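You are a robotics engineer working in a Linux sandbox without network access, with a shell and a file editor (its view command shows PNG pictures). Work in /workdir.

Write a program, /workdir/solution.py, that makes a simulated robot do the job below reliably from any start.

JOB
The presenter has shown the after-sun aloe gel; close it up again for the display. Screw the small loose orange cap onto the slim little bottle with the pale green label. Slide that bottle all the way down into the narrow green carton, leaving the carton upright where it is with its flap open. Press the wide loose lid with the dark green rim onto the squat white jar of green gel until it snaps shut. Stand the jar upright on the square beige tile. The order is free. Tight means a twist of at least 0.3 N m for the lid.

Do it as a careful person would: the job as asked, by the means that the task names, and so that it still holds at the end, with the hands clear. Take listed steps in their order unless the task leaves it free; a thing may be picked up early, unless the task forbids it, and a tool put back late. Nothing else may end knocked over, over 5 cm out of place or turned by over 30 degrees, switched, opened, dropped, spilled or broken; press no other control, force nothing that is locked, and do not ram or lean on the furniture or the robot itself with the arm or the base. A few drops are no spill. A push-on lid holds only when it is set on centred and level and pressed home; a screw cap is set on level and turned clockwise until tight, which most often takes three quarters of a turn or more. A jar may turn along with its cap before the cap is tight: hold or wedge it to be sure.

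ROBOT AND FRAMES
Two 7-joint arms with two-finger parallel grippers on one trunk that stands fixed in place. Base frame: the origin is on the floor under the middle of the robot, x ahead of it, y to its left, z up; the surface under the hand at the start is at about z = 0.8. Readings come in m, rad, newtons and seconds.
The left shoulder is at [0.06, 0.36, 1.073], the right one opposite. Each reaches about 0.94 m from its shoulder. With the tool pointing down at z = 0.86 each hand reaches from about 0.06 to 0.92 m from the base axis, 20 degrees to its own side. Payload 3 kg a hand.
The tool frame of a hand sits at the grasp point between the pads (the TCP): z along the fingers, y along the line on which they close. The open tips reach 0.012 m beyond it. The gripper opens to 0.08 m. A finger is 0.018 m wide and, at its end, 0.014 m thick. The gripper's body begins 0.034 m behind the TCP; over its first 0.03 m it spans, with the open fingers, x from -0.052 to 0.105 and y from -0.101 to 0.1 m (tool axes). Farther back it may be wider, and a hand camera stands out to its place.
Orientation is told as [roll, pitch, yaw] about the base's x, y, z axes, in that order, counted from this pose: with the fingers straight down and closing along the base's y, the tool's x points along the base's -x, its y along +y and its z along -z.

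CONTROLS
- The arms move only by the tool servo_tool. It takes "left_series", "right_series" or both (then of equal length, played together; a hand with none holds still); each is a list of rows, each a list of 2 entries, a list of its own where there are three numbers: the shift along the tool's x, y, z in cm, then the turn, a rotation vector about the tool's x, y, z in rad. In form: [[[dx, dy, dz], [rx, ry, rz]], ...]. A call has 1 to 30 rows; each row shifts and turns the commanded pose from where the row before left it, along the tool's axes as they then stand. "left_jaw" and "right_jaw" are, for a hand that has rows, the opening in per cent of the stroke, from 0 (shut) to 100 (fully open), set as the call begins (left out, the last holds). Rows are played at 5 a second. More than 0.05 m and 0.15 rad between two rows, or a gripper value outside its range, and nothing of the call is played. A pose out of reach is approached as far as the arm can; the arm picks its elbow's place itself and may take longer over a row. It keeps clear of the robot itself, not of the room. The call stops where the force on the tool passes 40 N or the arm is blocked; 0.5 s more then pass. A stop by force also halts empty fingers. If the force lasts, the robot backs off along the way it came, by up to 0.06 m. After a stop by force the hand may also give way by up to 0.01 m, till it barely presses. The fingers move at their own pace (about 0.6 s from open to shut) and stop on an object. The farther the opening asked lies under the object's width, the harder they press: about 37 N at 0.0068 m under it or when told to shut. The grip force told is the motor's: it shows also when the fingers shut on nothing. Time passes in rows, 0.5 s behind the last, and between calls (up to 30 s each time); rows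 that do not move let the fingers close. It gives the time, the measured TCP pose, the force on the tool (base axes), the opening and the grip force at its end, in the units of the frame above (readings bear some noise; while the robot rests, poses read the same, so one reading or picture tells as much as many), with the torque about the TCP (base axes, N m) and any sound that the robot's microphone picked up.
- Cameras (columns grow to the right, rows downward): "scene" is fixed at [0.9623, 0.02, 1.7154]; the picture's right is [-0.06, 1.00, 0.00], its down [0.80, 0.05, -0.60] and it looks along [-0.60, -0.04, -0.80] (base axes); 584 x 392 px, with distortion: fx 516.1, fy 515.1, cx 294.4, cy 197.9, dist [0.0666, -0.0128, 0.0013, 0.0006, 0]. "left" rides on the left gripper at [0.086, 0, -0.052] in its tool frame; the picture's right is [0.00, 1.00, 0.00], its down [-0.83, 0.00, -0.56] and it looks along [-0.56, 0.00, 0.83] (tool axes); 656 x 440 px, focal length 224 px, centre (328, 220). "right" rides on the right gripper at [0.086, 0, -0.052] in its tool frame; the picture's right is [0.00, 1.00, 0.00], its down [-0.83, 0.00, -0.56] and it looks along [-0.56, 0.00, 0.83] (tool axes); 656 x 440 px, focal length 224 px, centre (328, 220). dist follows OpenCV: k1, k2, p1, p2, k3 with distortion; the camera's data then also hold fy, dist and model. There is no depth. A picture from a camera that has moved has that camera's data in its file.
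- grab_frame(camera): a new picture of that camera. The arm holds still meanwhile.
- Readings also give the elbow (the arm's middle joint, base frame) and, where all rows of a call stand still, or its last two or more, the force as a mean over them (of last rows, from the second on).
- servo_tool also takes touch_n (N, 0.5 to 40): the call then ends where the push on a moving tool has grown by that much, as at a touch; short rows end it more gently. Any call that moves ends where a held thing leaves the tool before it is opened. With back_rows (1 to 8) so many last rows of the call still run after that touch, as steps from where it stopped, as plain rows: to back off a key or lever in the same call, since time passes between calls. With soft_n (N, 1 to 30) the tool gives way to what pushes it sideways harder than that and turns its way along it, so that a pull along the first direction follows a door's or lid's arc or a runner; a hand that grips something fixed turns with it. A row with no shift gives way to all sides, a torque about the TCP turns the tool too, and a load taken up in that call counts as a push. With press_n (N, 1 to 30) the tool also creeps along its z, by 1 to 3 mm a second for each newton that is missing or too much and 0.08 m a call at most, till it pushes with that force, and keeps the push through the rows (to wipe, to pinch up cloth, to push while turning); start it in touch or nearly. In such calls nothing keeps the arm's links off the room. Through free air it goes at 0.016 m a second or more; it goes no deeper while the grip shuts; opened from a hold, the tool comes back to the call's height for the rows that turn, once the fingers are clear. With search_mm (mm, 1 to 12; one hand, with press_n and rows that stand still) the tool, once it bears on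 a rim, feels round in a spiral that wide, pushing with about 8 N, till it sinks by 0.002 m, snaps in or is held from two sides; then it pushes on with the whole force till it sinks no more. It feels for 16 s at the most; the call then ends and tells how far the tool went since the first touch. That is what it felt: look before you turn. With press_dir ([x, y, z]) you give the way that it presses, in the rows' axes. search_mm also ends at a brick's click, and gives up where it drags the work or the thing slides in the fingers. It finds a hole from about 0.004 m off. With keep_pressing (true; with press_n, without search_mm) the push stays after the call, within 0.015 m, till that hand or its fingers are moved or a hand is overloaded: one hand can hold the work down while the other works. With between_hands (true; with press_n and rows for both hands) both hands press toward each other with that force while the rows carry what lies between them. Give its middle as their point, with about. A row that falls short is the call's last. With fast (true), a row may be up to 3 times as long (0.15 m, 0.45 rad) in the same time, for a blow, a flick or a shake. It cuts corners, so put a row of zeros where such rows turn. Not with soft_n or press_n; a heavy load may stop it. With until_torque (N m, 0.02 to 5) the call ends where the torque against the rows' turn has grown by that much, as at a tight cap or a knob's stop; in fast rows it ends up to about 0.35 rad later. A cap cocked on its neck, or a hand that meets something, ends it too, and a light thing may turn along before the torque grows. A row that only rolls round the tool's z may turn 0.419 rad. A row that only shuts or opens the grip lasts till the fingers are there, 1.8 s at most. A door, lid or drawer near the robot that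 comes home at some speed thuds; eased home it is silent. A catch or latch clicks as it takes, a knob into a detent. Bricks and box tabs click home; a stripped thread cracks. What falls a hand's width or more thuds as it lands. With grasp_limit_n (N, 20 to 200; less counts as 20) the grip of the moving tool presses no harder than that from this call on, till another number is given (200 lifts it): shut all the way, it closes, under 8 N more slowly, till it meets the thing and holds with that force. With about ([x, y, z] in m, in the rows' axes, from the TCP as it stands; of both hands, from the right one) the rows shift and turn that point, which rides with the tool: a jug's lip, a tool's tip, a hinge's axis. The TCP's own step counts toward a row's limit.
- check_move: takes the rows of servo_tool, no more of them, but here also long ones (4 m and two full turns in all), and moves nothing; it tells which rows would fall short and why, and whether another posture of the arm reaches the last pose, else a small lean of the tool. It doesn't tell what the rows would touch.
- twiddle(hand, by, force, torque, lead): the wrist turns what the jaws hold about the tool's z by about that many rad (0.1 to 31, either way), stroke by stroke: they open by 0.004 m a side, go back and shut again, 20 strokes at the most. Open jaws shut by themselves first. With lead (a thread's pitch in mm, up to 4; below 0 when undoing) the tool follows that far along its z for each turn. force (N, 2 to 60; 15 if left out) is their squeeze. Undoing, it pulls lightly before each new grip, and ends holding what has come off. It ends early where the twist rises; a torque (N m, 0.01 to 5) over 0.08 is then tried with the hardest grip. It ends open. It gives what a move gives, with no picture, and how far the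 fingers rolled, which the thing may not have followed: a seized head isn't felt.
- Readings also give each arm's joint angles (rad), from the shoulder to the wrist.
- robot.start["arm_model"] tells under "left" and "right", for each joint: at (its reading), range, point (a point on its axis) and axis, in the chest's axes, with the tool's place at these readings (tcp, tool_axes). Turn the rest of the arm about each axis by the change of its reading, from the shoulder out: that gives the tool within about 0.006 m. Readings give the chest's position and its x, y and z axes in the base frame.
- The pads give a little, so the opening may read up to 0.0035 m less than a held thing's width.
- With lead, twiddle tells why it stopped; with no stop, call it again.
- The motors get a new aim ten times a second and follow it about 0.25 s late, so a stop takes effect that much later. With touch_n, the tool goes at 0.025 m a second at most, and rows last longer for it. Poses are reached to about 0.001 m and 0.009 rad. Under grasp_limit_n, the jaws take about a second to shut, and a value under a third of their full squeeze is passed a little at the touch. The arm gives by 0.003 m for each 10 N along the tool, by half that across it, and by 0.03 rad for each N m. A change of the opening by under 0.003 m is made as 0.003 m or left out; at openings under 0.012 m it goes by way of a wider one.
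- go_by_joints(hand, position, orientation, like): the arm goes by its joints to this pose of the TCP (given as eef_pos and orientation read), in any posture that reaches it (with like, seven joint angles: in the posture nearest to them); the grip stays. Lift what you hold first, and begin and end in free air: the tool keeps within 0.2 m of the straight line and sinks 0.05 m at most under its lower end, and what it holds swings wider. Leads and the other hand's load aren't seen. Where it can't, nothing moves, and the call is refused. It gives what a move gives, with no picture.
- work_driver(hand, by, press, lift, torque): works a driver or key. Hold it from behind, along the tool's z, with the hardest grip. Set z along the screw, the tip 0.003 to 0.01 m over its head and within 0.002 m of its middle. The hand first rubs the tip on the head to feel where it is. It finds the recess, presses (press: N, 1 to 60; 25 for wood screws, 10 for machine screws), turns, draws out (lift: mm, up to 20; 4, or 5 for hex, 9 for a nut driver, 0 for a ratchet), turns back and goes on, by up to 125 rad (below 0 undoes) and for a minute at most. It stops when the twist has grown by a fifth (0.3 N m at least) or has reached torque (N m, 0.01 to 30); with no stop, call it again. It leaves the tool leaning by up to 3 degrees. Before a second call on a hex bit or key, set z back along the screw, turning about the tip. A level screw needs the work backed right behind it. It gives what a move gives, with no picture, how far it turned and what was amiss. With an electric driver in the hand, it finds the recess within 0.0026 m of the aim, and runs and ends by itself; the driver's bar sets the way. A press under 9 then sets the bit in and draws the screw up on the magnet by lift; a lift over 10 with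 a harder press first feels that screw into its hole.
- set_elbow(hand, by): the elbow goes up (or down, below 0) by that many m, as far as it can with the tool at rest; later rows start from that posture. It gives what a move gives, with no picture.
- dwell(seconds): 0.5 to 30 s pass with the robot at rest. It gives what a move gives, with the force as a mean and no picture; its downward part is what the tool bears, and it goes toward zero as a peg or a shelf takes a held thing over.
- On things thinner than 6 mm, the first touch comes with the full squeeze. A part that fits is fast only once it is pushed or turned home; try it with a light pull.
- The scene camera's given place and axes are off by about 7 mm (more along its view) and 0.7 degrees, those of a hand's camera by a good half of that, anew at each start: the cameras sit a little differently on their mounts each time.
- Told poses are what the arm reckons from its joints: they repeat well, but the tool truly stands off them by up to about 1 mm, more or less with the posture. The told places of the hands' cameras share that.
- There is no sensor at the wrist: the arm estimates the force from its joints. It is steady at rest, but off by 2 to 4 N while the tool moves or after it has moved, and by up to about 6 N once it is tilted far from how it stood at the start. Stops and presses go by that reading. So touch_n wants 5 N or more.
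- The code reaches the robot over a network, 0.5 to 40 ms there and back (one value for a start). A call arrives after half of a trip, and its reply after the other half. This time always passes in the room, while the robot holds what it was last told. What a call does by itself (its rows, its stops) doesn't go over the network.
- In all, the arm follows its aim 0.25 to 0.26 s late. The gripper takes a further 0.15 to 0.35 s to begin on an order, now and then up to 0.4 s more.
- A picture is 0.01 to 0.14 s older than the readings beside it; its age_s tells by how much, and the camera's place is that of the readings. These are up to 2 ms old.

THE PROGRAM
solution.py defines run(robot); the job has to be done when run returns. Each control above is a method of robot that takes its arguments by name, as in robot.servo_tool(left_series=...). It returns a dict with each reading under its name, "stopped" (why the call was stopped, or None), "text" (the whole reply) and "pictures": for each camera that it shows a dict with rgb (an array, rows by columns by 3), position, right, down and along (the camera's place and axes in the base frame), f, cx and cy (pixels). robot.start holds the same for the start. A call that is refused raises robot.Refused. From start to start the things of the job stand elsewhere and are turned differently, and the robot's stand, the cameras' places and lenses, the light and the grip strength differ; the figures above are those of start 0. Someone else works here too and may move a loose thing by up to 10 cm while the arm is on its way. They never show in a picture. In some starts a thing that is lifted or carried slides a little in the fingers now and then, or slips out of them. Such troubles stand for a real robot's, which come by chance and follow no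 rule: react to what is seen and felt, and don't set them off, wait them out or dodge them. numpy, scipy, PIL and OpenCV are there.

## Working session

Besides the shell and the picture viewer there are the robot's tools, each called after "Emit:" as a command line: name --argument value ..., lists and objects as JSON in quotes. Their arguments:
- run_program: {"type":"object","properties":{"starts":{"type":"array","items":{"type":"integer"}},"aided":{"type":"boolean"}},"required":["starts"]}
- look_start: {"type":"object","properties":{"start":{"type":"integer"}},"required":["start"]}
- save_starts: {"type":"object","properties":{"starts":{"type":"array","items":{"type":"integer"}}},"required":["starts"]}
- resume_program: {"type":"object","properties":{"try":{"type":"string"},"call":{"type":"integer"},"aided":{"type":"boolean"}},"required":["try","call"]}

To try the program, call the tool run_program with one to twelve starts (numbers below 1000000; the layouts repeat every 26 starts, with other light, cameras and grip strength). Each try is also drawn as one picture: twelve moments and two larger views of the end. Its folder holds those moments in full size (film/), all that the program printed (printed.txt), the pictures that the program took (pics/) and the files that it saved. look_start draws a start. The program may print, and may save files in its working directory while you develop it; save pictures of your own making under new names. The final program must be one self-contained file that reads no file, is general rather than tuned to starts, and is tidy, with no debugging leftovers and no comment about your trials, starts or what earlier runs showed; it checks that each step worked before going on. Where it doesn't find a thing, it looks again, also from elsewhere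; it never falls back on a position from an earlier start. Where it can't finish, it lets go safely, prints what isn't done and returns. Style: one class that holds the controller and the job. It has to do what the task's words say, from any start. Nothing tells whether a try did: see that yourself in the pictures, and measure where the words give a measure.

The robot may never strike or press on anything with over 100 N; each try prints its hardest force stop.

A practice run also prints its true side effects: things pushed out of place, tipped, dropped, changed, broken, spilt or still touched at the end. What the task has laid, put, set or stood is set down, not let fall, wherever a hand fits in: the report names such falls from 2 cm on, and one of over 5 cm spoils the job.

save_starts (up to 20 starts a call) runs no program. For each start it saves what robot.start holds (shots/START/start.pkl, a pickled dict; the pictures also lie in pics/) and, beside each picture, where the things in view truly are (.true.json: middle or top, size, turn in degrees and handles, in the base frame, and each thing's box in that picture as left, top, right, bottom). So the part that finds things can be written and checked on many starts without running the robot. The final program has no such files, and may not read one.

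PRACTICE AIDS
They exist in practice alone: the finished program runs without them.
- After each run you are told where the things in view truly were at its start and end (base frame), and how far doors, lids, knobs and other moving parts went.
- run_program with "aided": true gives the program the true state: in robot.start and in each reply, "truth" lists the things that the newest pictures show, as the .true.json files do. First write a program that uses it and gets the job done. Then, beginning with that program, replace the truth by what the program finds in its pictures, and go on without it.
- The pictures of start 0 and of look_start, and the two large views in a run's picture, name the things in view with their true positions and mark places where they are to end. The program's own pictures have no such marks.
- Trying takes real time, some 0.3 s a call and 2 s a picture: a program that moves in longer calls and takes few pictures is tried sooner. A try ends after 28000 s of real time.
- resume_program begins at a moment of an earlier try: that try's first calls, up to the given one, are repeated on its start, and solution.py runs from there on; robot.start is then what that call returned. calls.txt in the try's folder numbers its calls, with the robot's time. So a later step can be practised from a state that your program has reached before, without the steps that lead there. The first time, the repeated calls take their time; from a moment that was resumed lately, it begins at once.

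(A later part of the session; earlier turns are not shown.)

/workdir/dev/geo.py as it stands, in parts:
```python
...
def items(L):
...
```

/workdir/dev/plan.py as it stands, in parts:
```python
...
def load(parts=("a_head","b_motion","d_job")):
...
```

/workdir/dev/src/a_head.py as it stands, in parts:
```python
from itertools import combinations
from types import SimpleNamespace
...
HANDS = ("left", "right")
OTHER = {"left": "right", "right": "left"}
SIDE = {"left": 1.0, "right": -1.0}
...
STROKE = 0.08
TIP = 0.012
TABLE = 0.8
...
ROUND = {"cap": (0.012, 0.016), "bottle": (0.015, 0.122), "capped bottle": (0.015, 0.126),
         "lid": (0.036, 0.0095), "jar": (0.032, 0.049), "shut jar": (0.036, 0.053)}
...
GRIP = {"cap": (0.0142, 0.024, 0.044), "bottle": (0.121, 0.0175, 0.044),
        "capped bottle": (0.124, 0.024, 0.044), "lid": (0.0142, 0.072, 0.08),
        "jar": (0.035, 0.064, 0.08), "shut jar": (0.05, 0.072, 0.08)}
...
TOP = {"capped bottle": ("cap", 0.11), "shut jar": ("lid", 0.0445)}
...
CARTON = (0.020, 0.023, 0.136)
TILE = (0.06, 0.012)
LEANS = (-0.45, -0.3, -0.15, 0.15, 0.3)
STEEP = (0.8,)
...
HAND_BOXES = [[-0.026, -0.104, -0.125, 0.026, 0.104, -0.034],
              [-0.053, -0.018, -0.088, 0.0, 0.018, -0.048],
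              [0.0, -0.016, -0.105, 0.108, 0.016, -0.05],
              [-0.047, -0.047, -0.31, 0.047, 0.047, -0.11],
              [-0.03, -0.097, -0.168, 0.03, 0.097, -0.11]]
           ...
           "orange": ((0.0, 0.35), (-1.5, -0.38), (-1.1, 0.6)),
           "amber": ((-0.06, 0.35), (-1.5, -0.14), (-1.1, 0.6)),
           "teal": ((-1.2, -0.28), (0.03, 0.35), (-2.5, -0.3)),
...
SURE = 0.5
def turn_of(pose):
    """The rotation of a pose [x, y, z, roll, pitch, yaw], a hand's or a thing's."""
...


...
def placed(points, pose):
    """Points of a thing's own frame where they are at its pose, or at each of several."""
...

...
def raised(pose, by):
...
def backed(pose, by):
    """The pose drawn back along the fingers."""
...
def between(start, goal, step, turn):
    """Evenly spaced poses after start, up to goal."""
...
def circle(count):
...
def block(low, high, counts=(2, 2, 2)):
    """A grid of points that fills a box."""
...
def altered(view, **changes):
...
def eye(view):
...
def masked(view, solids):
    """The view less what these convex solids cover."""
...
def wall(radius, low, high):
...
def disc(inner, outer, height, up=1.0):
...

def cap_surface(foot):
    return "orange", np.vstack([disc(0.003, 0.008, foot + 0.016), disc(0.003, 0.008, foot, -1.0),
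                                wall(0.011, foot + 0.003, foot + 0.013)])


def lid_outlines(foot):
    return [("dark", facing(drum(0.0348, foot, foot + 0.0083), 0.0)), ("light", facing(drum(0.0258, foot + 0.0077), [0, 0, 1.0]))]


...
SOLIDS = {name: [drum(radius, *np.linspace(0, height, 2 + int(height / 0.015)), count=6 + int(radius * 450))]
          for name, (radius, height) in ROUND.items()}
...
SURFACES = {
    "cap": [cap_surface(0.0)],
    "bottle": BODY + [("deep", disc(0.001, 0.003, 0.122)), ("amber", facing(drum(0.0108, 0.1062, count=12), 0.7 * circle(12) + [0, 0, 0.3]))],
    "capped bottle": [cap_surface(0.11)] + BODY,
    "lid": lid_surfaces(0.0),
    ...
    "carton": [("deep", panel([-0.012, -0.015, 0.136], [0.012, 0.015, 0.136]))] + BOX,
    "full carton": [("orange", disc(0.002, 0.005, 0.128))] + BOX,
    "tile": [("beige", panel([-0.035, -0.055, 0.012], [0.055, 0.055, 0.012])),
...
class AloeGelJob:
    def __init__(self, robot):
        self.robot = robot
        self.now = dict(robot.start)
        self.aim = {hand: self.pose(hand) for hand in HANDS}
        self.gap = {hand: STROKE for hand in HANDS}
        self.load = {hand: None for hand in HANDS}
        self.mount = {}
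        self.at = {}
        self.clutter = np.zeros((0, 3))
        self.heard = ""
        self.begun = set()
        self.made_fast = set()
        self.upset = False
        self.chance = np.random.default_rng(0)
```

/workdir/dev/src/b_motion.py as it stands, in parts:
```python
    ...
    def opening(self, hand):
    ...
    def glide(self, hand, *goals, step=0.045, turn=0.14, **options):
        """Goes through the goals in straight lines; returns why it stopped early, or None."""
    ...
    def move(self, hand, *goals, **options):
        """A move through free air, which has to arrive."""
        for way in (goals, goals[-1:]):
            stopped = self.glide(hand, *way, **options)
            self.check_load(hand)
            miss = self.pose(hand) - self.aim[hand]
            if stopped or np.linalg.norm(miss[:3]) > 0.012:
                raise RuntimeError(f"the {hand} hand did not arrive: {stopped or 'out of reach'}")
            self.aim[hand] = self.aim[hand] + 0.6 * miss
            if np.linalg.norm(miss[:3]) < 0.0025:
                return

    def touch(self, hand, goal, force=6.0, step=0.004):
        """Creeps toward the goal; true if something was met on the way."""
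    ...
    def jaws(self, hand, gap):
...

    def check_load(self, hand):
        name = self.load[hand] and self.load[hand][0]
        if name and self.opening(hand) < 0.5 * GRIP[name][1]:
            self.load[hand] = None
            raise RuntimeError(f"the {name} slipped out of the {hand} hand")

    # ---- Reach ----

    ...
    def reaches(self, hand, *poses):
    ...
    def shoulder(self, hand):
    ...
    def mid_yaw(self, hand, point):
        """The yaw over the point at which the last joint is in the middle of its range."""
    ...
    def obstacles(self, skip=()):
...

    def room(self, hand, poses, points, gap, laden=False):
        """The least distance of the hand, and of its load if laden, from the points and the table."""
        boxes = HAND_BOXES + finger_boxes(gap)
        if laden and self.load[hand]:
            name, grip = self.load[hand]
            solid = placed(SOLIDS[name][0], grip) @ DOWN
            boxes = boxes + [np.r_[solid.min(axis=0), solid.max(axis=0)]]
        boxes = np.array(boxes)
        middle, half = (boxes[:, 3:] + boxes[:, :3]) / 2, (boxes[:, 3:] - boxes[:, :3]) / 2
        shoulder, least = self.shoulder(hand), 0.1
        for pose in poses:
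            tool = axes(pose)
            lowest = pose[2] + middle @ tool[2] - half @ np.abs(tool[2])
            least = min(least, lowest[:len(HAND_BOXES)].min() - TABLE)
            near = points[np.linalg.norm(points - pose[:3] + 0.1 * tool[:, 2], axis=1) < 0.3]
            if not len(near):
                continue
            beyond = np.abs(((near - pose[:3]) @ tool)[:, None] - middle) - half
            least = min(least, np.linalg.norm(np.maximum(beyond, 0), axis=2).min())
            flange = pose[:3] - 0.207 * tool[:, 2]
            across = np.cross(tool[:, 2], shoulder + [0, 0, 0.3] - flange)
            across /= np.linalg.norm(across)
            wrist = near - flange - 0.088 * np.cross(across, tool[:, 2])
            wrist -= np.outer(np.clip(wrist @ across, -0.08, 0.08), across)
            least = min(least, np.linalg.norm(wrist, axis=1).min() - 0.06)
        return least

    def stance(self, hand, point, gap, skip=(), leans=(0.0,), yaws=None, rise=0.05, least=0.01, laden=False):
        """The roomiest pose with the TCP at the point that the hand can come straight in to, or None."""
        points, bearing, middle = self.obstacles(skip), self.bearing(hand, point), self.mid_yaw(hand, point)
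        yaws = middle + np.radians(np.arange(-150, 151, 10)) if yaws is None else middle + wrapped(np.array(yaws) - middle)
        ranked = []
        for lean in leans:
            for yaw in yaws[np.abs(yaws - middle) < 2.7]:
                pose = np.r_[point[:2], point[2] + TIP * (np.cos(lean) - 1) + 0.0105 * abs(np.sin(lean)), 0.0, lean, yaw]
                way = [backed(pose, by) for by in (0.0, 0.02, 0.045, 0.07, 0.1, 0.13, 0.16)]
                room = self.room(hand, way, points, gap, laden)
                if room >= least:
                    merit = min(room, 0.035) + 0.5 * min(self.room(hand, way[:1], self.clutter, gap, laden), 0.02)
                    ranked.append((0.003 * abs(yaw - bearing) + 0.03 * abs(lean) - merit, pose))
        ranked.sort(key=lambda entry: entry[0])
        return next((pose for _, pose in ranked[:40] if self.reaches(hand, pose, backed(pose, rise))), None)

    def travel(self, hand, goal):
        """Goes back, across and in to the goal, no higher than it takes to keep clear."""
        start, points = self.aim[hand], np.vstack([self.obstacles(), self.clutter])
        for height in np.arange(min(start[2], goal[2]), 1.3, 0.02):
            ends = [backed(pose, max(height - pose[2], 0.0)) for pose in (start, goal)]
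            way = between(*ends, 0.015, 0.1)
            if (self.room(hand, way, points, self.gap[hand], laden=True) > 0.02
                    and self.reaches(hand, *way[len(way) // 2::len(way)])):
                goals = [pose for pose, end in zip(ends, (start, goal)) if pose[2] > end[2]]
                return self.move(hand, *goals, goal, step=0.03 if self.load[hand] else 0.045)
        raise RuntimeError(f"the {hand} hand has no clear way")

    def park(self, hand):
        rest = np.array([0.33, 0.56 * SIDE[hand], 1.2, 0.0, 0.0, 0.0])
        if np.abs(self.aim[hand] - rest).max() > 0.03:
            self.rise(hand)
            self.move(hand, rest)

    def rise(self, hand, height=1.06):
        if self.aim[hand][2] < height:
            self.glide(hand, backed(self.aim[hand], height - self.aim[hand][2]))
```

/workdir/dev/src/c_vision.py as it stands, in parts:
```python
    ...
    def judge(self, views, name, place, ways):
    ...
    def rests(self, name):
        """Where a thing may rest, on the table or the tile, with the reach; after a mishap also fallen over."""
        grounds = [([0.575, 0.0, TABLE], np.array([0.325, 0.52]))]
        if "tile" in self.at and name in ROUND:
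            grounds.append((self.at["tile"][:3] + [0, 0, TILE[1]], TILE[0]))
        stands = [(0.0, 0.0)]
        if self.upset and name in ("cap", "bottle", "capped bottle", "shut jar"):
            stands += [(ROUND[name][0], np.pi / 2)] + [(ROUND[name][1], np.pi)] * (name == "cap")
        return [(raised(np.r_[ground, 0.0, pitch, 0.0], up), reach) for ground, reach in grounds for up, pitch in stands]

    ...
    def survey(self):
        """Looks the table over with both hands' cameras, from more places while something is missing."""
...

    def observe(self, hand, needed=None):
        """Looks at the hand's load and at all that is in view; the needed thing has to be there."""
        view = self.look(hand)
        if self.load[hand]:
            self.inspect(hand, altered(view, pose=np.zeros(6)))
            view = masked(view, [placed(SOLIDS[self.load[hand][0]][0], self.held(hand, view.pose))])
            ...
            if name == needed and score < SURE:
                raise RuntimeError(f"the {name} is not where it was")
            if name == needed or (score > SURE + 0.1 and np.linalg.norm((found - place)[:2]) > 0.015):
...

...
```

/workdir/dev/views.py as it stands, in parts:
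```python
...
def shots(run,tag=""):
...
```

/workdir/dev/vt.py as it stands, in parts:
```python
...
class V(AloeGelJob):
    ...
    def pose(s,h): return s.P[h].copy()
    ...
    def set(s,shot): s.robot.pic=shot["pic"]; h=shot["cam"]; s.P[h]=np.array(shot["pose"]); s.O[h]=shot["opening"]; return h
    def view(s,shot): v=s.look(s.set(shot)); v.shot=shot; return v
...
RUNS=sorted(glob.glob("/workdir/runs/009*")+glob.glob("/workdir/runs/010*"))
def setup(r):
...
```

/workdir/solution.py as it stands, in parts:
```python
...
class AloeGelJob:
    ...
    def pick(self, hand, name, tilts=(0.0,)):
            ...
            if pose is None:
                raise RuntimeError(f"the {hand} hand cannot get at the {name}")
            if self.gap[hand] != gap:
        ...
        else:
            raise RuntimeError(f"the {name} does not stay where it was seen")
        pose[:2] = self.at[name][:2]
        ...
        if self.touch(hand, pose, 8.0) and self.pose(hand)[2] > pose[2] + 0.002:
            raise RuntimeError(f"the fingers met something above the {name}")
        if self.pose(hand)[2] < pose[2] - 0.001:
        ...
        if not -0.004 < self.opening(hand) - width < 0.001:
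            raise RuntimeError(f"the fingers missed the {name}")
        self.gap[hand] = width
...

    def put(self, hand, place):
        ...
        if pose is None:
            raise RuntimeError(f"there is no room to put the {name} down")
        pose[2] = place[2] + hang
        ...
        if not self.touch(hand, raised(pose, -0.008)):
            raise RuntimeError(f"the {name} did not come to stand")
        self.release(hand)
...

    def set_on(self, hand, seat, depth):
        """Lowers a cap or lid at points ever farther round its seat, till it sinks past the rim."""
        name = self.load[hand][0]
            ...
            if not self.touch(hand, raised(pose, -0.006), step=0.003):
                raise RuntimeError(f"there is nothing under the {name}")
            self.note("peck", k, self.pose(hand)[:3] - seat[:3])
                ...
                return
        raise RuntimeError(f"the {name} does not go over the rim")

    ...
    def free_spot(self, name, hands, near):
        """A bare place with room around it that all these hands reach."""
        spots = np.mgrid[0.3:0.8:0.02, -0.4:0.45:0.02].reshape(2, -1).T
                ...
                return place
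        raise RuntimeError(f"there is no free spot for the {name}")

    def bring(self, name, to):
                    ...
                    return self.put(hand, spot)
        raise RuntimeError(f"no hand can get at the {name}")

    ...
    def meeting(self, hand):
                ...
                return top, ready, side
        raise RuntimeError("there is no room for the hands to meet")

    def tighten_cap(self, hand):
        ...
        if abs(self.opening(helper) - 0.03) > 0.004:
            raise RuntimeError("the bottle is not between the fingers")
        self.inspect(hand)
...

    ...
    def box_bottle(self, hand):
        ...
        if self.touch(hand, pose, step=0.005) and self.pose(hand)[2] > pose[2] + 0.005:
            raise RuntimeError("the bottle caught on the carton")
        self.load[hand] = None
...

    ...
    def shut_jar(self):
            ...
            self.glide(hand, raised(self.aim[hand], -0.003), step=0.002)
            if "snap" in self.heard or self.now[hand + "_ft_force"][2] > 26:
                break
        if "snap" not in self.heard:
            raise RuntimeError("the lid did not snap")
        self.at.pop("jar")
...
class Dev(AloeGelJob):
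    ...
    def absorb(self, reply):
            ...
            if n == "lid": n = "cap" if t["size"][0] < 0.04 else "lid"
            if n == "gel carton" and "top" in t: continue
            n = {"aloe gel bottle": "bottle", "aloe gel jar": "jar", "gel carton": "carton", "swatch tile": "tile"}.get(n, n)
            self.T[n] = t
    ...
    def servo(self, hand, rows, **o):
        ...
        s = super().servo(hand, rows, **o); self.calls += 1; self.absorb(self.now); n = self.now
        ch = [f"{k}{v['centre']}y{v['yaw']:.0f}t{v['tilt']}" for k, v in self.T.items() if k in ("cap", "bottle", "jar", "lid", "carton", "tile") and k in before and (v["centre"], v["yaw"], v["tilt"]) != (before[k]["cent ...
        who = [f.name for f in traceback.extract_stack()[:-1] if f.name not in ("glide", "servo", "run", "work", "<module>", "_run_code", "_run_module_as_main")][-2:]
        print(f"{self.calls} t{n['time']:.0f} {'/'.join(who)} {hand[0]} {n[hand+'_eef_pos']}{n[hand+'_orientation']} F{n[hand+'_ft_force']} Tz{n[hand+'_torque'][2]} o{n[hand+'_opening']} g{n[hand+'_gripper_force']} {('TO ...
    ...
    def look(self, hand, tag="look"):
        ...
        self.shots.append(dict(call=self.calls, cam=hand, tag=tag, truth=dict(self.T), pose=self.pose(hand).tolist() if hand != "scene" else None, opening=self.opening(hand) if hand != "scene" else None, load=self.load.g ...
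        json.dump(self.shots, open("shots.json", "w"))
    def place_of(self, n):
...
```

```bash
cd /workdir/dev && python - <<'E'
h=open("src/a_head.py").read()
h=h.replace('"amber": ((-0.06, 0.35), (-1.5, -0.14), (-1.1, 0.6))','"amber": ((-0.07, 0.35), (-1.5, -0.14), (-1.1, 0.8))')
a=h.index("def cap_surface"); b=h.index("def lid_outlines")
h=h[:a]+'''def cap_surfaces(foot):
    side = wall(0.011, foot + 0.003, foot + 0.013)
    return [("amber", np.vstack([disc(0.003, 0.008, foot + 0.016), disc(0.003, 0.008, foot, -1.0), side])), ("orange", side)]


'''+h[b:]
h=h.replace('[cap_surface(0.0)]','cap_surfaces(0.0)').replace('[cap_surface(0.11)]','cap_surfaces(0.11)').replace('"full carton": [("orange"','"full carton": [("amber"').replace("0.0445","0.044")
open("src/a_head.py","w").write(h)
E
cat > t3.py <<'E'
from vt import *
R={}
for r in RUNS:
    j,A,vs=setup(r); seen=set()
    for s in A[::-1]:
        t=s["tag"]
        if t not in("held cap","held lid","held capped bottle") or t in seen: continue
        seen.add(t); n=t[5:]; base={"capped bottle":"bottle"}.get(n,n); v=j.view(s)
        ct=(np.array(s["truth"][base]["centre"])-v.pose[:3])@turn_of(v.pose); v=altered(v,pose=np.zeros(6))
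        if np.abs(ct[:2]).max()>.01: continue
        hh=s["truth"][base]["size"][2]/2
        for lab,sx,sz,sp,d in(("tight",.002,.0002,.02,0),("mid",.002,.0005,.02,0),("free",.002,.003,.02,0),("free p.05",.002,.003,.05,0),("free+3",.002,.003,.02,.003),("free+6",.002,.003,.02,.006),("mid+3",.002,.0005,.02,.003),("z+3",.0007,.004,.02,.003)):
            g=np.array([0,0,-s["load"][1]+d,0,0,0]); sw=[np.r_[np.cross(u,g[:3]),u] for u in np.diag([.01,sp,0])[:2]]
            sc,p=j.judge([v],n,g,[*np.diag([sx,.001,sz,0,0,0])[:3],*sw]); c=placed(np.array([0,0,hh]),p)[0]
            R.setdefault((t,lab),[]).append(np.r_[sc,1e3*(c-ct),np.degrees(p[3:5])])
for k,v in sorted(R.items()): v=np.array(v); print(k,len(v),"sc",v[:,0].min().round(2),"mean",v[:,1:].mean(0).round(2),"sd",v[:,1:].std(0).round(2))
E
python t3.py
```

```text
('held cap', 'free') 17 sc 0.73 mean [-0.13 -0.03  0.14 -0.   -0.08] sd [0.43 0.34 0.43 0.01 0.06]
('held cap', 'free p.05') 17 sc 0.73 mean [ 0.   -0.03  0.03 -0.   -0.46] sd [0.42 0.34 0.38 0.01 0.32]
('held cap', 'free+3') 17 sc 0.61 mean [-1.36  0.    1.26 -0.   -0.06] sd [3.03 0.37 2.71 0.01 0.06]
('held cap', 'free+6') 17 sc 0.17 mean [-2.86  0.01  4.36 -0.   -0.07] sd [4.81 0.27 4.34 0.01 0.07]
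('held cap', 'mid') 17 sc 0.73 mean [ 0.22 -0.02 -0.12 -0.   -0.38] sd [0.43 0.34 0.25 0.01 0.58]
('held cap', 'mid+3') 17 sc 0.69 mean [-0.99 -0.02  0.92 -0.   -0.03] sd [1.87 0.35 1.82 0.01 0.07]
('held cap', 'tight') 17 sc 0.73 mean [ 0.58 -0.02 -0.41 -0.   -1.2 ] sd [0.5  0.35 0.39 0.01 0.95]
('held cap', 'z+3') 17 sc 0.73 mean [-0.59 -0.02  0.59 -0.   -0.08] sd [1.71 0.35 1.76 0.01 0.11]
('held capped bottle', 'free') 17 sc 0.73 mean [ 0.51 -0.11 -0.86  0.15  0.09] sd [0.54 0.35 0.37 0.85 0.48]
('held capped bottle', 'free p.05') 17 sc 0.73 mean [ 0.51 -0.11 -0.87  0.15  0.1 ] sd [0.53 0.36 0.38 0.86 0.51]
('held capped bottle', 'free+3') 17 sc 0.49 mean [-0.04 -0.13  1.3   0.17  0.79] sd [0.73 0.34 2.19 0.83 1.21]
('held capped bottle', 'free+6') 17 sc 0.47 mean [-1.71 -0.2   5.81  0.11  1.21] sd [0.86 0.36 1.17 0.85 0.56]
('held capped bottle', 'mid') 17 sc 0.72 mean [ 0.35 -0.12 -0.63  0.14  0.02] sd [0.62 0.36 0.49 0.86 0.49]
('held capped bottle', 'mid+3') 17 sc 0.49 mean [-0.02 -0.13  1.27  0.16  0.81] sd [0.68 0.34 2.09 0.84 1.19]
('held capped bottle', 'tight') 17 sc 0.72 mean [ 0.29 -0.12 -0.55  0.14 -0.02] sd [0.65 0.36 0.55 0.86 0.5 ]
('held capped bottle', 'z+3') 17 sc 0.49 mean [-0.18 -0.13  1.53  0.15  0.7 ] sd [0.82 0.34 2.22 0.84 1.21]
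('held lid', 'free') 13 sc 0.81 mean [ 0.25 -0.15  0.23  0.05 -0.07] sd [0.47 0.57 0.46 0.24 0.26]
('held lid', 'free p.05') 13 sc 0.81 mean [ 0.25 -0.15  0.23  0.05 -0.07] sd [0.47 0.57 0.45 0.24 0.27]
('held lid', 'free+3') 13 sc 0.81 mean [ 0.25 -0.15  0.23  0.05 -0.06] sd [0.47 0.57 0.46 0.24 0.26]
('held lid', 'free+6') 13 sc 0.32 mean [-0.71 -0.26  3.6   0.02 -4.03] sd [0.86 0.72 1.71 0.15 2.59]
('held lid', 'mid') 13 sc 0.81 mean [ 0.26 -0.15  0.22  0.05 -0.07] sd [0.47 0.57 0.44 0.24 0.27]
('held lid', 'mid+3') 13 sc 0.81 mean [ 0.24 -0.15  0.23  0.05 -0.06] sd [0.47 0.57 0.46 0.24 0.26]
('held lid', 'tight') 13 sc 0.81 mean [ 0.26 -0.15  0.22  0.05 -0.07] sd [0.47 0.57 0.43 0.24 0.28]
('held lid', 'z+3') 13 sc 0.81 mean [ 0.24 -0.15  0.24  0.05 -0.06] sd [0.47 0.57 0.46 0.24 0.25]
```

```bash
cd /workdir/dev && python - <<'E'
v=open("src/c_vision.py").read()
a=v.index("    def observe(")
v=v[:a]+'''    def observe(self, hand, wanted=None):
        """Looks at the hand's load and at all that is in view; true if the wanted thing is seen."""
        view, seen = self.look(hand), False
        if self.load[hand]:
            self.inspect(hand, altered(view, pose=np.zeros(6)))
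            view = masked(view, [placed(SOLIDS[self.load[hand][0]][0], self.held(hand, view.pose))])
        for name, place in self.at.items():
            score, found = self.search([view], name, place, 0.012)
            if score < SURE + 0.1:
                score, found = max((score, found), self.search([view], name, place, 0.12), key=lambda match: match[0])
            if name == wanted and score > SURE:
                self.at[name], seen = found, True
            elif score > SURE + 0.1 and np.linalg.norm((found - place)[:2]) > 0.015:
                self.at[name] = found
        return seen

    def inspect(self, hand, view):
        """Measures how the load sits in the fingers, where it may have slid, and whether all of it came along."""
        name, grip = self.load[hand]
        parts = [(name, grip)]
        if name in TOP:
            parts.append((TOP[name][0], np.r_[placed(np.array([0.0, 0.0, TOP[name][1]]), grip)[0], grip[3:]]))
        for part, place in parts:
            roll, pitch = (np.r_[np.cross(turn, place[:3]), turn] for turn in np.eye(3)[:2])
            ways = [*np.diag([0.002, 0.001, 0.003, 0, 0, 0])[:3], 0.01 * roll, 0.02 * pitch]
            score, found = self.judge([view], part, place, ways)
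            if score < 0.8:
                score, found = max([(score + 0.05, found)] + [
                    self.judge([view], part, raised(place, slide) + swing * pitch, ways)
                    for slide in (0.003, 0.0, -0.003, -0.006, -0.009) for swing in (0.0, -0.07, 0.07)], key=lambda match: match[0])
            if score > SURE + 0.05:
                self.load[hand] = (part, found)
                if part != name:
                    raise RuntimeError(f"only the {part} came along")
                return
        raise RuntimeError(f"the {name} does not sit well in the fingers")
'''
open("src/c_vision.py","w").write(v)
m=open("src/b_motion.py").read()
m=m.replace("self.check_load(hand)","self.check_loads()")
a=m.index("    def check_load("); b=m.index("    # ---- Reach")
m=m[:a]+'''    def check_loads(self):
        for hand in HANDS:
            if self.load[hand] and self.opening(hand) < 0.5 * self.gap[hand]:
                name, self.load[hand] = self.load[hand][0], None
                raise RuntimeError(f"the {name} slipped out of the {hand} hand")

'''+m[b:]
m=m.replace('''points, gap, laden=False):
        """The least distance of the hand, and of its load if laden, from the points and the table."""''','''points, gap, laden=False, aloft=False):
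        """The least distance of the hand from the points and the table, which only aloft counts for fingers and load."""''')
m=m.replace("lowest[:len(HAND_BOXES)].min()","lowest[:None if aloft else len(HAND_BOXES)].min()").replace("self.gap[hand], laden=True) > 0.02","self.gap[hand], laden=True, aloft=True) > 0.02")
m=m.replace("ranked.append((0.003 * abs(yaw - bearing) +","ranked.append((0.003 * abs(yaw - bearing - self.slant) +")
a=m.index("    def park(")
m=m[:a]+'''    def park(self, hand):
        rest = np.array([0.33, 0.56 * SIDE[hand], 1.2, 0.0, 0.0, 0.0])
        if np.abs(self.aim[hand] - rest).max() < 0.03:
            return
        if self.aim[hand][2] < 1.06:
            back = backed(self.aim[hand], min(1.06 - self.aim[hand][2], 0.16))
            self.glide(hand, back, raised(back, 1.06 - back[2]))
        self.move(hand, rest)
'''
open("src/b_motion.py","w").write(m)
h=open("src/a_head.py").read()
h=h.replace("        self.upset = False\n","        self.upset = False\n        self.slant = 0.0\n")
open("src/a_head.py","w").write(h)
E
cat > src/d_job.py <<'E'

    # ---- Picking and placing ----

    def held(self, hand, pose=None):
        """The place of the hand's load with the hand at that pose, or where it is aimed."""
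        pose, grip = self.aim[hand] if pose is None else pose, self.load[hand][1]
        return np.r_[placed(grip[:3], pose)[0], pose[3:] + grip[3:]]

    def over(self, hand, point, yaw):
        """The pose at which the hand's load is upright with its foot at the point."""
        pose = np.r_[np.zeros(3), -self.load[hand][1][3:5], yaw]
        pose[:3] = point[:3] - self.held(hand, pose)[:3]
        return pose

    def approach(self, hand, name, plan, height):
        """Finds the thing anew from that height over the planned pose, else from higher up and other sides."""
        for _ in range(4):
            pose, before = plan(), self.obstacles()
            if pose is None:
                raise RuntimeError(f"the {hand} hand cannot get at the {name}")
            was, near = self.at[name], backed(pose, height)
            high = max(near[2] + 0.02, TABLE + 0.2 - (self.load[hand][1][2] if self.load[hand] else 0.0))
            way = np.sign(self.mid_yaw(hand, pose) - pose[5])
            for lookout in [near] + [np.r_[pose[:2], high, 0.0, 0.0, pose[5] + turn * way] for turn in (1.2, 2.4)]:
                self.travel(hand, lookout)
                if self.observe(hand, name):
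                    break
            else:
                raise RuntimeError(f"the {name} is not where it was")
            if np.abs(self.obstacles() - before).max() < 0.01:
                if lookout is not near:
                    self.travel(hand, near)
                middle = np.array([0.0, 0.0, GRIP[name][0] if name in GRIP else 0.0])
                return pose + np.r_[(placed(middle, self.at[name]) - placed(middle, was))[0], np.zeros(3)]
        raise RuntimeError(f"the {name} does not stay where it was seen")

    def holds(self, name):
        """The ways to take a thing as it rests, best first: height along it, width there and leans of the hand."""
        height, width, _ = GRIP[name]
        if self.at[name][4] == 0:
            return [(height, width, (0.0,)), (height, width, LEANS)]
        body = [(z, 2 * ROUND[name][0]) for z in (0.06, 0.085, 0.025) if "bottle" in name]
        return [(height, width, STEEP)] + [(*hold, (0.0, *LEANS)) for hold in [(height, width)] + body]

    def grip_stance(self, hand, name, hold=None, place=None, without=()):
        """The pose for taking a thing with that hold, from straight above if none is given, or None."""
        place = self.at[name] if place is None else place
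        height, _, leans = hold or (*GRIP[name][:2], (0.0,))
        point = placed(np.array([0.0, 0.0, height]), place)[0]
        point[2] = max(point[2], placed(SOLIDS[name][0], place)[:, 2].min() + GRIP["cap"][0])
        yaws = None
        if 0 < place[4] < np.pi:
            yaws = [place[5]] if leans == STEEP else [place[5], place[5] + np.pi]
        return self.stance(hand, point, GRIP[name][2], (name, "tile", *without), leans, yaws)

    def pick(self, hand, name, hold=None):
        self.park(OTHER[hand])
        width, gap = (hold or GRIP[name])[1], GRIP[name][2]
        self.jaws(hand, gap)
        for height in (TABLE + 0.2 - self.grip_height(name), 0.04):
            pose = self.approach(hand, name, lambda: self.grip_stance(hand, name, hold), height)
        self.move(hand, backed(pose, 0.04), backed(pose, 0.018))
        if self.touch(hand, pose, 8.0) and self.pose(hand)[2] > pose[2] + 0.002:
            raise RuntimeError(f"the fingers met something above the {name}")
        if self.pose(hand)[2] < pose[2] - 0.001:
            self.move(hand, raised(self.aim[hand], 0.001))
        self.jaws(hand, 0.0)
        if not -0.004 < self.opening(hand) - width < (0.008 if self.at[name][4] else 0.001):
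            self.jaws(hand, gap)
            raise RuntimeError(f"the fingers missed the {name}")
        place, at = self.at.pop(name), self.pose(hand)
        foot, axis = (place - at)[:3] @ turn_of(at), turn_of(place)[:, 2] @ turn_of(at)
        self.load[hand] = (name, np.array([foot[0], 0.0, foot[2], 0.0, np.arctan2(axis[0], axis[2]), 0.0]))
        self.gap[hand] = width
        self.move(hand, backed(pose, 0.025), step=0.01)
        self.move(hand, backed(pose, 0.06), step=0.02)
        self.observe(hand)

    def grip_height(self, name):
        return self.at[name][2] + GRIP[name][0] * (self.at[name][4] == 0)

    def put_stance(self, hand, place):
        """The pose that sets the load on the place, turned toward upright if the hand can lean that far, or None."""
        name, grip = self.load[hand]
        radius, height = ROUND[name]
        wanted = np.pi / 2 * (abs(self.held(hand)[4]) > 2.4) - grip[4]
        leans = [lean for lean in wanted + np.arange(0, 0.4 * np.arctan(2 * radius / height), 0.1) if abs(lean) < 0.9]
        for lean in leans + [self.aim[hand][4]]:
            lowest = placed(SOLIDS[name][0], self.held(hand, np.array([0, 0, 0, 0, lean, 0.0])))[:, 2].min()
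            pose = self.stance(hand, place[:3] - [0, 0, lowest], GRIP[name][2], ("tile",), (lean,), laden=True)
            if pose is not None:
                pose[2] = place[2] - lowest
                return pose
        return None

    def put(self, hand, place):
        name, pose = self.load[hand][0], self.put_stance(hand, place)
        if pose is None:
            raise RuntimeError(f"there is no room to put the {name} down")
        self.travel(hand, raised(pose, 0.03))
        if not self.touch(hand, raised(pose, -0.015)):
            raise RuntimeError(f"the {name} did not come to stand")
        rest = self.held(hand)
        self.at[name] = np.r_[rest[:2], place[2], np.zeros(3)] if abs(rest[4]) < 0.5 else rest
        self.release(hand, GRIP[name][2])
        self.move(hand, backed(self.aim[hand], 0.05))

    def release(self, hand, gap):
        self.load[hand] = None
        self.jaws(hand, gap)

    def set_on(self, hand, seat, depth):
        """Lowers a cap or lid at points ever farther round its seat, till it sinks past the rim."""
        name = self.load[hand][0]
        for k in range(20):
            pose = seat + np.r_[0.0005 * np.sqrt(k) * np.array([np.cos(2.4 * k), np.sin(2.4 * k)]), np.zeros(4)]
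            above = raised(pose, depth + 0.004)
            self.move(hand, raised(self.aim[hand], above[2] - self.aim[hand][2]) if k else raised(above, 0.01), above)
            if not self.touch(hand, raised(pose, -0.006), step=0.003):
                raise RuntimeError(f"there is nothing under the {name}")
            if self.pose(hand)[2] < seat[2] + 0.5 * depth:
                return
        raise RuntimeError(f"the {name} does not go over the rim")

    def free_spot(self, name, hands, near):
        """A bare place with room around it that all these hands reach."""
        spots = block([0.3, -0.4, TABLE], [0.8, 0.44, TABLE], (26, 43, 1))
        points = np.vstack([self.obstacles((name,)), self.clutter])
        tall = np.where(points[:, 2] > TABLE + 0.07, 0.06, 0.0)
        space = np.array([(np.linalg.norm((points - spot)[:, :2], axis=1) - tall).min(initial=0.1) for spot in spots])
        for spot in spots[np.argsort(np.linalg.norm((spots - near[:3])[:, :2], axis=1) - 5 * space)]:
            place = np.r_[spot, np.zeros(3)]
            if (all(0.37 < np.linalg.norm((spot - self.shoulder(hand))[:2]) < 0.72 for hand in hands)
                    and all(self.grip_stance(hand, name, place=place) is not None for hand in hands)):
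                return place
        raise RuntimeError(f"there is no free spot for the {name}")

    def taker(self, name, first):
        """A hand and a hold with which a thing can be taken where it is, or None."""
        return next(((hand, hold) for hold in self.holds(name) for hand in (first, OTHER[first])
                     if self.grip_stance(hand, name, hold) is not None), None)

    def bring(self, name, to):
        """Sets a thing on a free spot within reach of the hand 'to'."""
        hand, hold = self.taker(name, to) or (None, None)
        if hand is None:
            raise RuntimeError(f"no hand can get at the {name}")
        spot = self.free_spot(name, {hand, to}, self.at[name])
        self.pick(hand, name, hold)
        self.put(hand, spot)

    def lay_open(self, name, hand):
        """Sees to it, with as few moves as will do, that the hand can take a thing from straight above."""
        others = sorted(other for other in set(ROUND) & set(self.at) - {name} if self.at[other][4] == 0)
        for blockers in [(), *combinations(others, 1), (name,), *combinations(others, 2)]:
            if ((name in blockers or self.grip_stance(hand, name, without=blockers) is not None)
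                    and all(self.taker(blocker, hand) for blocker in blockers)):
                for blocker in blockers:
                    self.bring(blocker, hand)
                return
        raise RuntimeError(f"the {name} is hemmed in")

    def take(self, hand, name):
        """Gets a thing into the hand, gripped from straight above, also out of the other hand."""
        if self.load[OTHER[hand]]:
            self.put(OTHER[hand], self.free_spot(name, HANDS, self.aim[OTHER[hand]]))
        if not self.load[hand]:
            self.lay_open(name, hand)
            self.pick(hand, name)

    def make_ready(self, *names):
        """Checks that these things have been found, and stands up those that have fallen over."""
        for _ in range(6):
            for name in names:
                if name not in self.at:
                    raise RuntimeError(f"the {name} is not to be seen")
            fallen = [name for name in names if self.at[name][4]]
            if not fallen:
                return
            self.bring(fallen[0], "left")
            self.survey()
        raise RuntimeError(f"the {fallen[0]} does not stand up")

    # ---- The bottle ----

    def stroke_stance(self, hand):
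        """The first pose of a long clockwise stroke over the bottle, or None."""
        point = self.at["bottle"][:3] + [0, 0, GRIP["capped bottle"][0]]
        first, last = (np.r_[point, 0.0, 0.0, self.mid_yaw(hand, point) + yaw] for yaw in (2.4, -2.4))
        room = self.room(hand, between(first, last, 1.0, 0.15), self.obstacles(("bottle", "cap")), GRIP["cap"][2])
        return first if room > 0.01 and self.reaches(hand, first, last) else None

    def screw(self, hand, angle, sink=0.0, **options):
        """Turns the load clockwise about the upright through its top, sinking by that much on the way."""
        start = self.aim[hand]
        top = placed(np.array([0.0, 0.0, ROUND[self.load[hand][0]][1] - 0.008]), self.held(hand))[0]
        shares = np.linspace(0.0, 1.0, 2 + int(abs(angle) / 0.12))[1:]
        return self.glide(hand, *[np.r_[placed(start[:3] - top, np.r_[top - [0, 0, sink * share], 0, 0, -angle * share])[0],
                                        start[3:] - [0, 0, angle * share]] for share in shares], **options)

    def screw_cap_on(self, hand):
        """Screws the cap onto the standing bottle and lifts the two by it."""
        if self.stroke_stance(hand) is None:
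            self.bring("bottle", hand)
        self.take(hand, "cap")
        self.begun.add("capped bottle")
        yaw = self.approach(hand, "bottle", lambda: self.stroke_stance(hand), 0.04)[5]
        self.set_on(hand, self.over(hand, raised(self.at["bottle"], 0.112), yaw), 0.0095)
        seat = self.pose(hand)[2]
        self.glide(hand, raised(self.aim[hand], -0.0025))
        stopped = self.screw(hand, 4.8, 0.0024)
        self.check_loads()
        grip = self.load[hand][1]
        self.load[hand] = ("capped bottle", np.r_[placed(np.array([0, 0, -TOP["capped bottle"][1]]), grip * [1, 1, 1, 0, 0, 0])[0], 0, 0, 0])
        self.at.pop("bottle")
        if stopped or seat - self.pose(hand)[2] < 0.0012:
            raise RuntimeError("the cap did not take the thread")
        self.move(hand, raised(self.aim[hand], 0.04), step=0.01)
        self.observe(hand)

    def meeting(self, hand):
        """Where the bottle's foot is held, and the poses from which the other hand grips it from the side."""
        helper, points = OTHER[hand], np.vstack([self.obstacles(), self.clutter])
        spots = block([0.4, -0.05, 0.935], [0.6, 0.2, 1.115], (5, 6, 7)) * [1, SIDE[hand], 1]
        for spot in spots[np.argsort(np.linalg.norm((spots - self.aim[hand][:3])[:, :2], axis=1) + 3 * spots[:, 2])]:
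            side = np.r_[spot, 0.0, -1.45, SIDE[hand] * np.pi / 2]
            ready = side - np.r_[0.0, 0.07 * SIDE[hand], np.zeros(4)]
            foot = np.r_[spot - [0, 0, 0.05], 0.0, 0.0, self.mid_yaw(hand, spot) + 2.0]
            top = self.over(hand, foot, foot[5])
            if (self.room(helper, [side, ready], points, STROKE) > 0.025
                    and self.room(hand, between(top, top - [0, 0, 0, 0, 0, 4.0], 1.0, 0.3), points, 0.044, True) > 0.025
                    and self.reaches(helper, side, ready) and self.reaches(hand, top)):
                return foot, ready, side
        raise RuntimeError("there is no room for the hands to meet")

    def tighten_cap(self, hand):
        """The other hand holds the bottle while this one twists the cap tight and grips it anew by its top."""
        helper = OTHER[hand]
        foot, ready, side = self.meeting(hand)
        self.travel(hand, self.over(hand, foot, foot[5]))
        self.observe(hand)
        self.move(hand, self.over(hand, foot, foot[5]))
        self.jaws(helper, STROKE)
        above = np.r_[ready[0], ready[1] - 0.08 * SIDE[hand], 1.16, ready[3:]]
        self.move(helper, above)
        try:
            self.move(helper, ready - np.r_[0.0, 0.02 * SIDE[hand], np.zeros(4)], ready)
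            self.move(helper, side, step=0.02)
            self.jaws(helper, 0.0)
            if abs(self.opening(helper) - 2 * ROUND["bottle"][0]) > 0.004:
                raise RuntimeError("the bottle is not between the fingers")
            self.twist(hand)
            self.made_fast.add("cap")
            name, grip = self.load[hand]
            self.jaws(hand, GRIP[name][2])
            lift = 0.129 + grip[2]
            self.move(hand, raised(self.aim[hand], lift))
            self.jaws(hand, 0.0)
            self.load[hand], self.gap[hand] = (name, raised(grip, -lift)), GRIP[name][1]
        finally:
            self.jaws(helper, STROKE)
            self.move(helper, ready, above)
            self.park(helper)

    def twist(self, hand):
        self.screw(hand, 3.0, until_torque=0.28)
        for _ in range(5):
            self.screw(hand, 0.16)
        self.screw(hand, -0.03)

    def carton_stance(self, hand):
        """The pose with the fingertips just over the carton's mouth, clear of the flap, or None."""
        place = self.at["carton"]
        yaws = [place[5] + turn + off for turn in (0.0, np.pi) for off in (-0.5, 0.0, 0.5)]
        return self.stance(hand, place[:3] + [0, 0, CARTON[2] + TIP + 0.002], 0.032, ("carton", "capped bottle"),
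                           yaws=yaws, rise=0.165, least=0.005)

    def box_bottle(self, hand):
        pose = self.approach(hand, "carton", lambda: self.carton_stance(hand), 0.165)
        mouth = self.over(hand, raised(self.at["carton"], CARTON[2] + 0.008), pose[5])
        self.move(hand, raised(mouth, 0.02), mouth, step=0.02)
        self.begun.add("full carton")
        deep = raised(mouth, pose[2] - mouth[2])
        if self.touch(hand, deep, step=0.005) and self.pose(hand)[2] > deep[2] + 0.005:
            raise RuntimeError("the bottle caught on the carton")
        self.release(hand, 0.032)
        self.at["full carton"] = self.at.pop("carton")
        self.park(hand)

    def bottle_is_packed(self):
        return "full carton" in self.at

    def pack_bottle(self):
        self.make_ready("carton", *(["capped bottle"] if "capped bottle" in self.at else ["bottle", "cap"]))
        if "bottle" in self.at:
            self.screw_cap_on("left")
        if "cap" not in self.made_fast:
            self.take("left", "capped bottle")
            self.tighten_cap("left")
        hand = next((hand for hand in HANDS if self.carton_stance(hand) is not None), "left")
        self.take(hand, "capped bottle")
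        self.box_bottle(hand)

    # ---- The jar ----

    def lid_stance(self, hand):
        return self.stance(hand, self.at["jar"][:3] + [0, 0, 0.057], STROKE, ("jar", "lid"), rise=0.07)

    def tile_stance(self, hand):
        """The pose over the tile's middle, or near it, at which the hand can stand the jar, or None."""
        points = self.at["tile"][:3] + [0, 0, TILE[1] + 0.057] + np.vstack([np.zeros(3), 0.012 * circle(6)])
        poses = (self.stance(hand, point, STROKE, ("tile", "jar", "shut jar"), rise=0.11) for point in points)
        return next((pose for pose in poses if pose is not None), None)

    def shut_jar(self, hand):
        """Presses the lid onto the standing jar till it snaps, and lifts the two by it."""
        if self.lid_stance(hand) is None:
            self.bring("jar", hand)
        self.take(hand, "lid")
        self.begun.add("shut jar")
        yaw = self.approach(hand, "jar", lambda: self.lid_stance(hand), 0.07)[5]
        self.heard = ""
        self.set_on(hand, self.over(hand, raised(self.at["jar"], 0.0448), yaw), 0.0045)
        for _ in range(6):
            self.glide(hand, raised(self.aim[hand], -0.003), step=0.002)
            if "snap" in self.heard or self.now[hand + "_ft_force"][2] > 26:
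                break
        if "snap" not in self.heard:
            raise RuntimeError("the lid did not snap")
        self.made_fast.add("lid")
        grip = self.load[hand][1]
        self.load[hand] = ("shut jar", np.r_[grip[:2], self.at.pop("jar")[2] - self.pose(hand)[2], np.zeros(3)])
        self.move(hand, raised(self.pose(hand), 0.025), step=0.005)

    def jar_is_stood(self):
        if not {"shut jar", "tile"} <= set(self.at) or "lid" not in self.made_fast:
            return False
        jar, tile = self.at["shut jar"], self.at["tile"]
        return jar[4] == 0 and np.abs((jar - tile)[:3] @ turn_of(tile))[:2].max() < TILE[0] - ROUND["jar"][0]

    def stand_jar(self):
        self.make_ready("tile", *(["shut jar"] if "shut jar" in self.at else ["jar", "lid"]))
        hands = sorted(HANDS[::-1], key=lambda hand: (self.tile_stance(hand) is None) + 2 * sum(
            self.grip_stance(hand, name) is None for name in ("jar", "lid") if name in self.at))
        if "jar" in self.at:
            self.shut_jar(hands[0])
        hand = next((hand for hand in hands if self.tile_stance(hand) is not None), hands[0])
        self.take(hand, "shut jar")
        self.made_fast.add("lid")
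        pose = self.approach(hand, "tile", lambda: self.tile_stance(hand), 0.11)
        self.put(hand, np.r_[pose[:2], TABLE + TILE[1]])
        self.park(hand)

    # ---- The job ----

    def let_go(self, hand):
        """Sets down what the hand holds, on a free spot if it can, and takes the hand out of the way."""
        self.aim[hand] = self.pose(hand)
        with suppress(RuntimeError):
            if self.load[hand]:
                self.move(hand, raised(self.aim[hand], 0.05), step=0.01)
                self.observe(hand)
        with suppress(RuntimeError):
            if self.load[hand]:
                self.put(hand, self.free_spot(self.load[hand][0], (hand,), self.aim[hand]))
        with suppress(RuntimeError):
            if self.load[hand]:
                self.touch(hand, raised(self.aim[hand], TABLE - self.aim[hand][2]))
                self.release(hand, GRIP[self.load[hand][0]][2])
        with suppress(RuntimeError):
            self.park(hand)

    def work(self):
        tasks = [(self.pack_bottle, self.bottle_is_packed, "the bottle is not capped and in its carton"),
                 (self.stand_jar, self.jar_is_stood, "the jar is not shut and on its tile")]
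        for tries_left in range(10, -1, -1):
            try:
                self.survey()
                undone = [task for task, is_done, _ in tasks if not is_done()]
                if not undone or not tries_left:
                    break
                for task in undone:
                    task()
            except (RuntimeError, self.robot.Refused) as setback:
                print("Setback:", setback)
                for hand in HANDS:
                    self.let_go(hand)
                self.upset, self.slant = True, self.chance.uniform(-2.0, 2.0)
                tasks.reverse()
        for _, is_done, lack in tasks:
            if not is_done():
                print("Not done:", lack)
E
sed -i 's/^from itertools import combinations/from contextlib import suppress\nfrom itertools import combinations/' src/a_head.py
cat > src/z_run.py <<'E'


def run(robot):
    AloeGelJob(robot).work()
E
cat > src/x_dev.py <<'E'


import json, traceback, time
class Dev(AloeGelJob):
    def __init__(self, robot):
        super().__init__(robot)
        self.f = open("out.txt", "w"); self.T = {}; self.calls = 0; self.shots = []; self.absorb(robot.start)
    def absorb(self, reply):
        for t in reply.get("truth") or []:
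            n = t["name"]
            if n == "lid": n = "cap" if t["size"][0] < 0.04 else "lid"
            if n == "gel carton" and "top" in t: continue
            n = {"aloe gel bottle": "bottle", "aloe gel jar": "jar", "gel carton": "carton", "swatch tile": "tile"}.get(n, n)
            if n in ("cap", "bottle", "jar", "lid", "carton", "tile"): self.T[n] = t
    def note(self, *a):
        print("  #", *[np.round(x, 4) if isinstance(x, (float, np.ndarray)) else x for x in a], file=self.f, flush=True)
    def who(self):
        return "/".join([f.name for f in traceback.extract_stack()[:-2] if f.name not in ("glide", "servo", "run", "work", "<module>", "_run_code", "_run_module_as_main", "move", "look")][-2:])
    def servo(self, hand, rows, **o):
        before = dict(self.T)
        s = super().servo(hand, rows, **o); self.calls += 1; self.absorb(self.now); n = self.now
        ch = [f"{k}{v['centre']}y{v['yaw']:.0f}t{v['tilt']}" for k, v in self.T.items() if k in before and (v["centre"], v["yaw"], v["tilt"]) != (before[k]["centre"], before[k]["yaw"], before[k]["tilt"])]
        print(f"{self.calls} t{n['time']:.0f} {self.who()} {hand[0]} {n[hand+'_eef_pos']}{n[hand+'_orientation']} F{n[hand+'_ft_force']} Tz{n[hand+'_torque'][2]} o{n[hand+'_opening']} g{n[hand+'_gripper_force']} {('TOUCH' if 'as much as was asked' in (s or '') else s or '')[:120]} {n.pop('heard', '')} {' '.join(ch)}".replace(", ", ","), file=self.f, flush=True)
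        return s
    def look(self, hand):
        robot = self.robot; got = {}
        class R:
            start = robot.start
            def grab_frame(s, camera): got.update(robot.grab_frame(camera=camera)); return got
        self.robot = R()
        try: v = super().look(hand)
        finally: self.robot = robot
        self.calls += 1; self.absorb(got); L = self.load[hand]
        self.shots.append(dict(call=self.calls, cam=hand, tag=self.who(), truth=dict(self.T), pose=self.pose(hand).tolist(), opening=self.opening(hand), load=L and (L[0], L[1].tolist()), at={k: p.tolist() for k, p in self.at.items()}))
        json.dump(self.shots, open("shots.json", "w")); self.note("shot", len(self.shots) - 1, self.who())
        return v
    def err(self, n, p):
        t = self.T.get({"capped bottle": "bottle", "shut jar": "jar", "full carton": "carton"}.get(n, n))
        if t is None: return np.round(p, 3).tolist()
        return np.round(1e3 * (placed(np.array([0, 0, t["size"][2] / 2]), p)[0] - t["centre"]), 1).tolist()
    def search(self, views, name, rest, reach):
        s, p = super().search(views, name, rest, reach); self.sc[name] = max(self.sc.get(name, 0), round(float(s), 2)); return s, p
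    sc = {}
    def find_things(self, views):
        self.sc = {}; m = super().find_things(views)
        self.note("found", {n: (self.sc[n], self.err(n, p), round(float(p[4]), 1)) for n, p in self.at.items()}, "missing", [(n, self.sc[n]) for n in m], len(self.clutter)); return m
    def observe(self, hand, wanted=None):
        old = dict(self.at); self.sc = {}; r = super().observe(hand, wanted)
        self.note("saw", wanted, r, wanted and (self.sc[wanted], self.err(wanted, self.at[wanted])), [("MOVED", n, self.sc[n], self.err(n, p)) for n, p in self.at.items() if np.linalg.norm((p - old[n])[:2]) > 0.012]); return r
    def judge(self, *a):
        r = super().judge(*a); self.best = max(getattr(self, "best", 0), r[0]); return r
    def inspect(self, hand, view):
        self.best = 0
        try: super().inspect(hand, view)
        finally: n, g = self.load[hand]; self.note("held", n, round(float(self.best), 2), g, self.err(n, self.held(hand, self.pose(hand))))
    def let_go(self, hand):
        if hand == "left": self.note("SETBACK", traceback.format_exc().strip().splitlines()[-1])
        super().let_go(hand)
E
cat > src/y_plain.py <<'E'


def run(robot):
    Dev(robot).work()
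E
cat > build.sh <<'E'
#!/bin/bash
# build.sh final | build.sh TAIL
cd /workdir/dev/src
if [ "$1" = final ]; then cat a_head.py b_motion.py c_vision.py d_job.py z_run.py > ../../solution.py
else cat a_head.py b_motion.py c_vision.py d_job.py x_dev.py y_$1.py > ../../solution.py; fi
python -m py_compile ../../solution.py && wc -l ../../solution.py
E
chmod +x build.sh; ./build.sh plain
```

```text
1071 ../../solution.py
```

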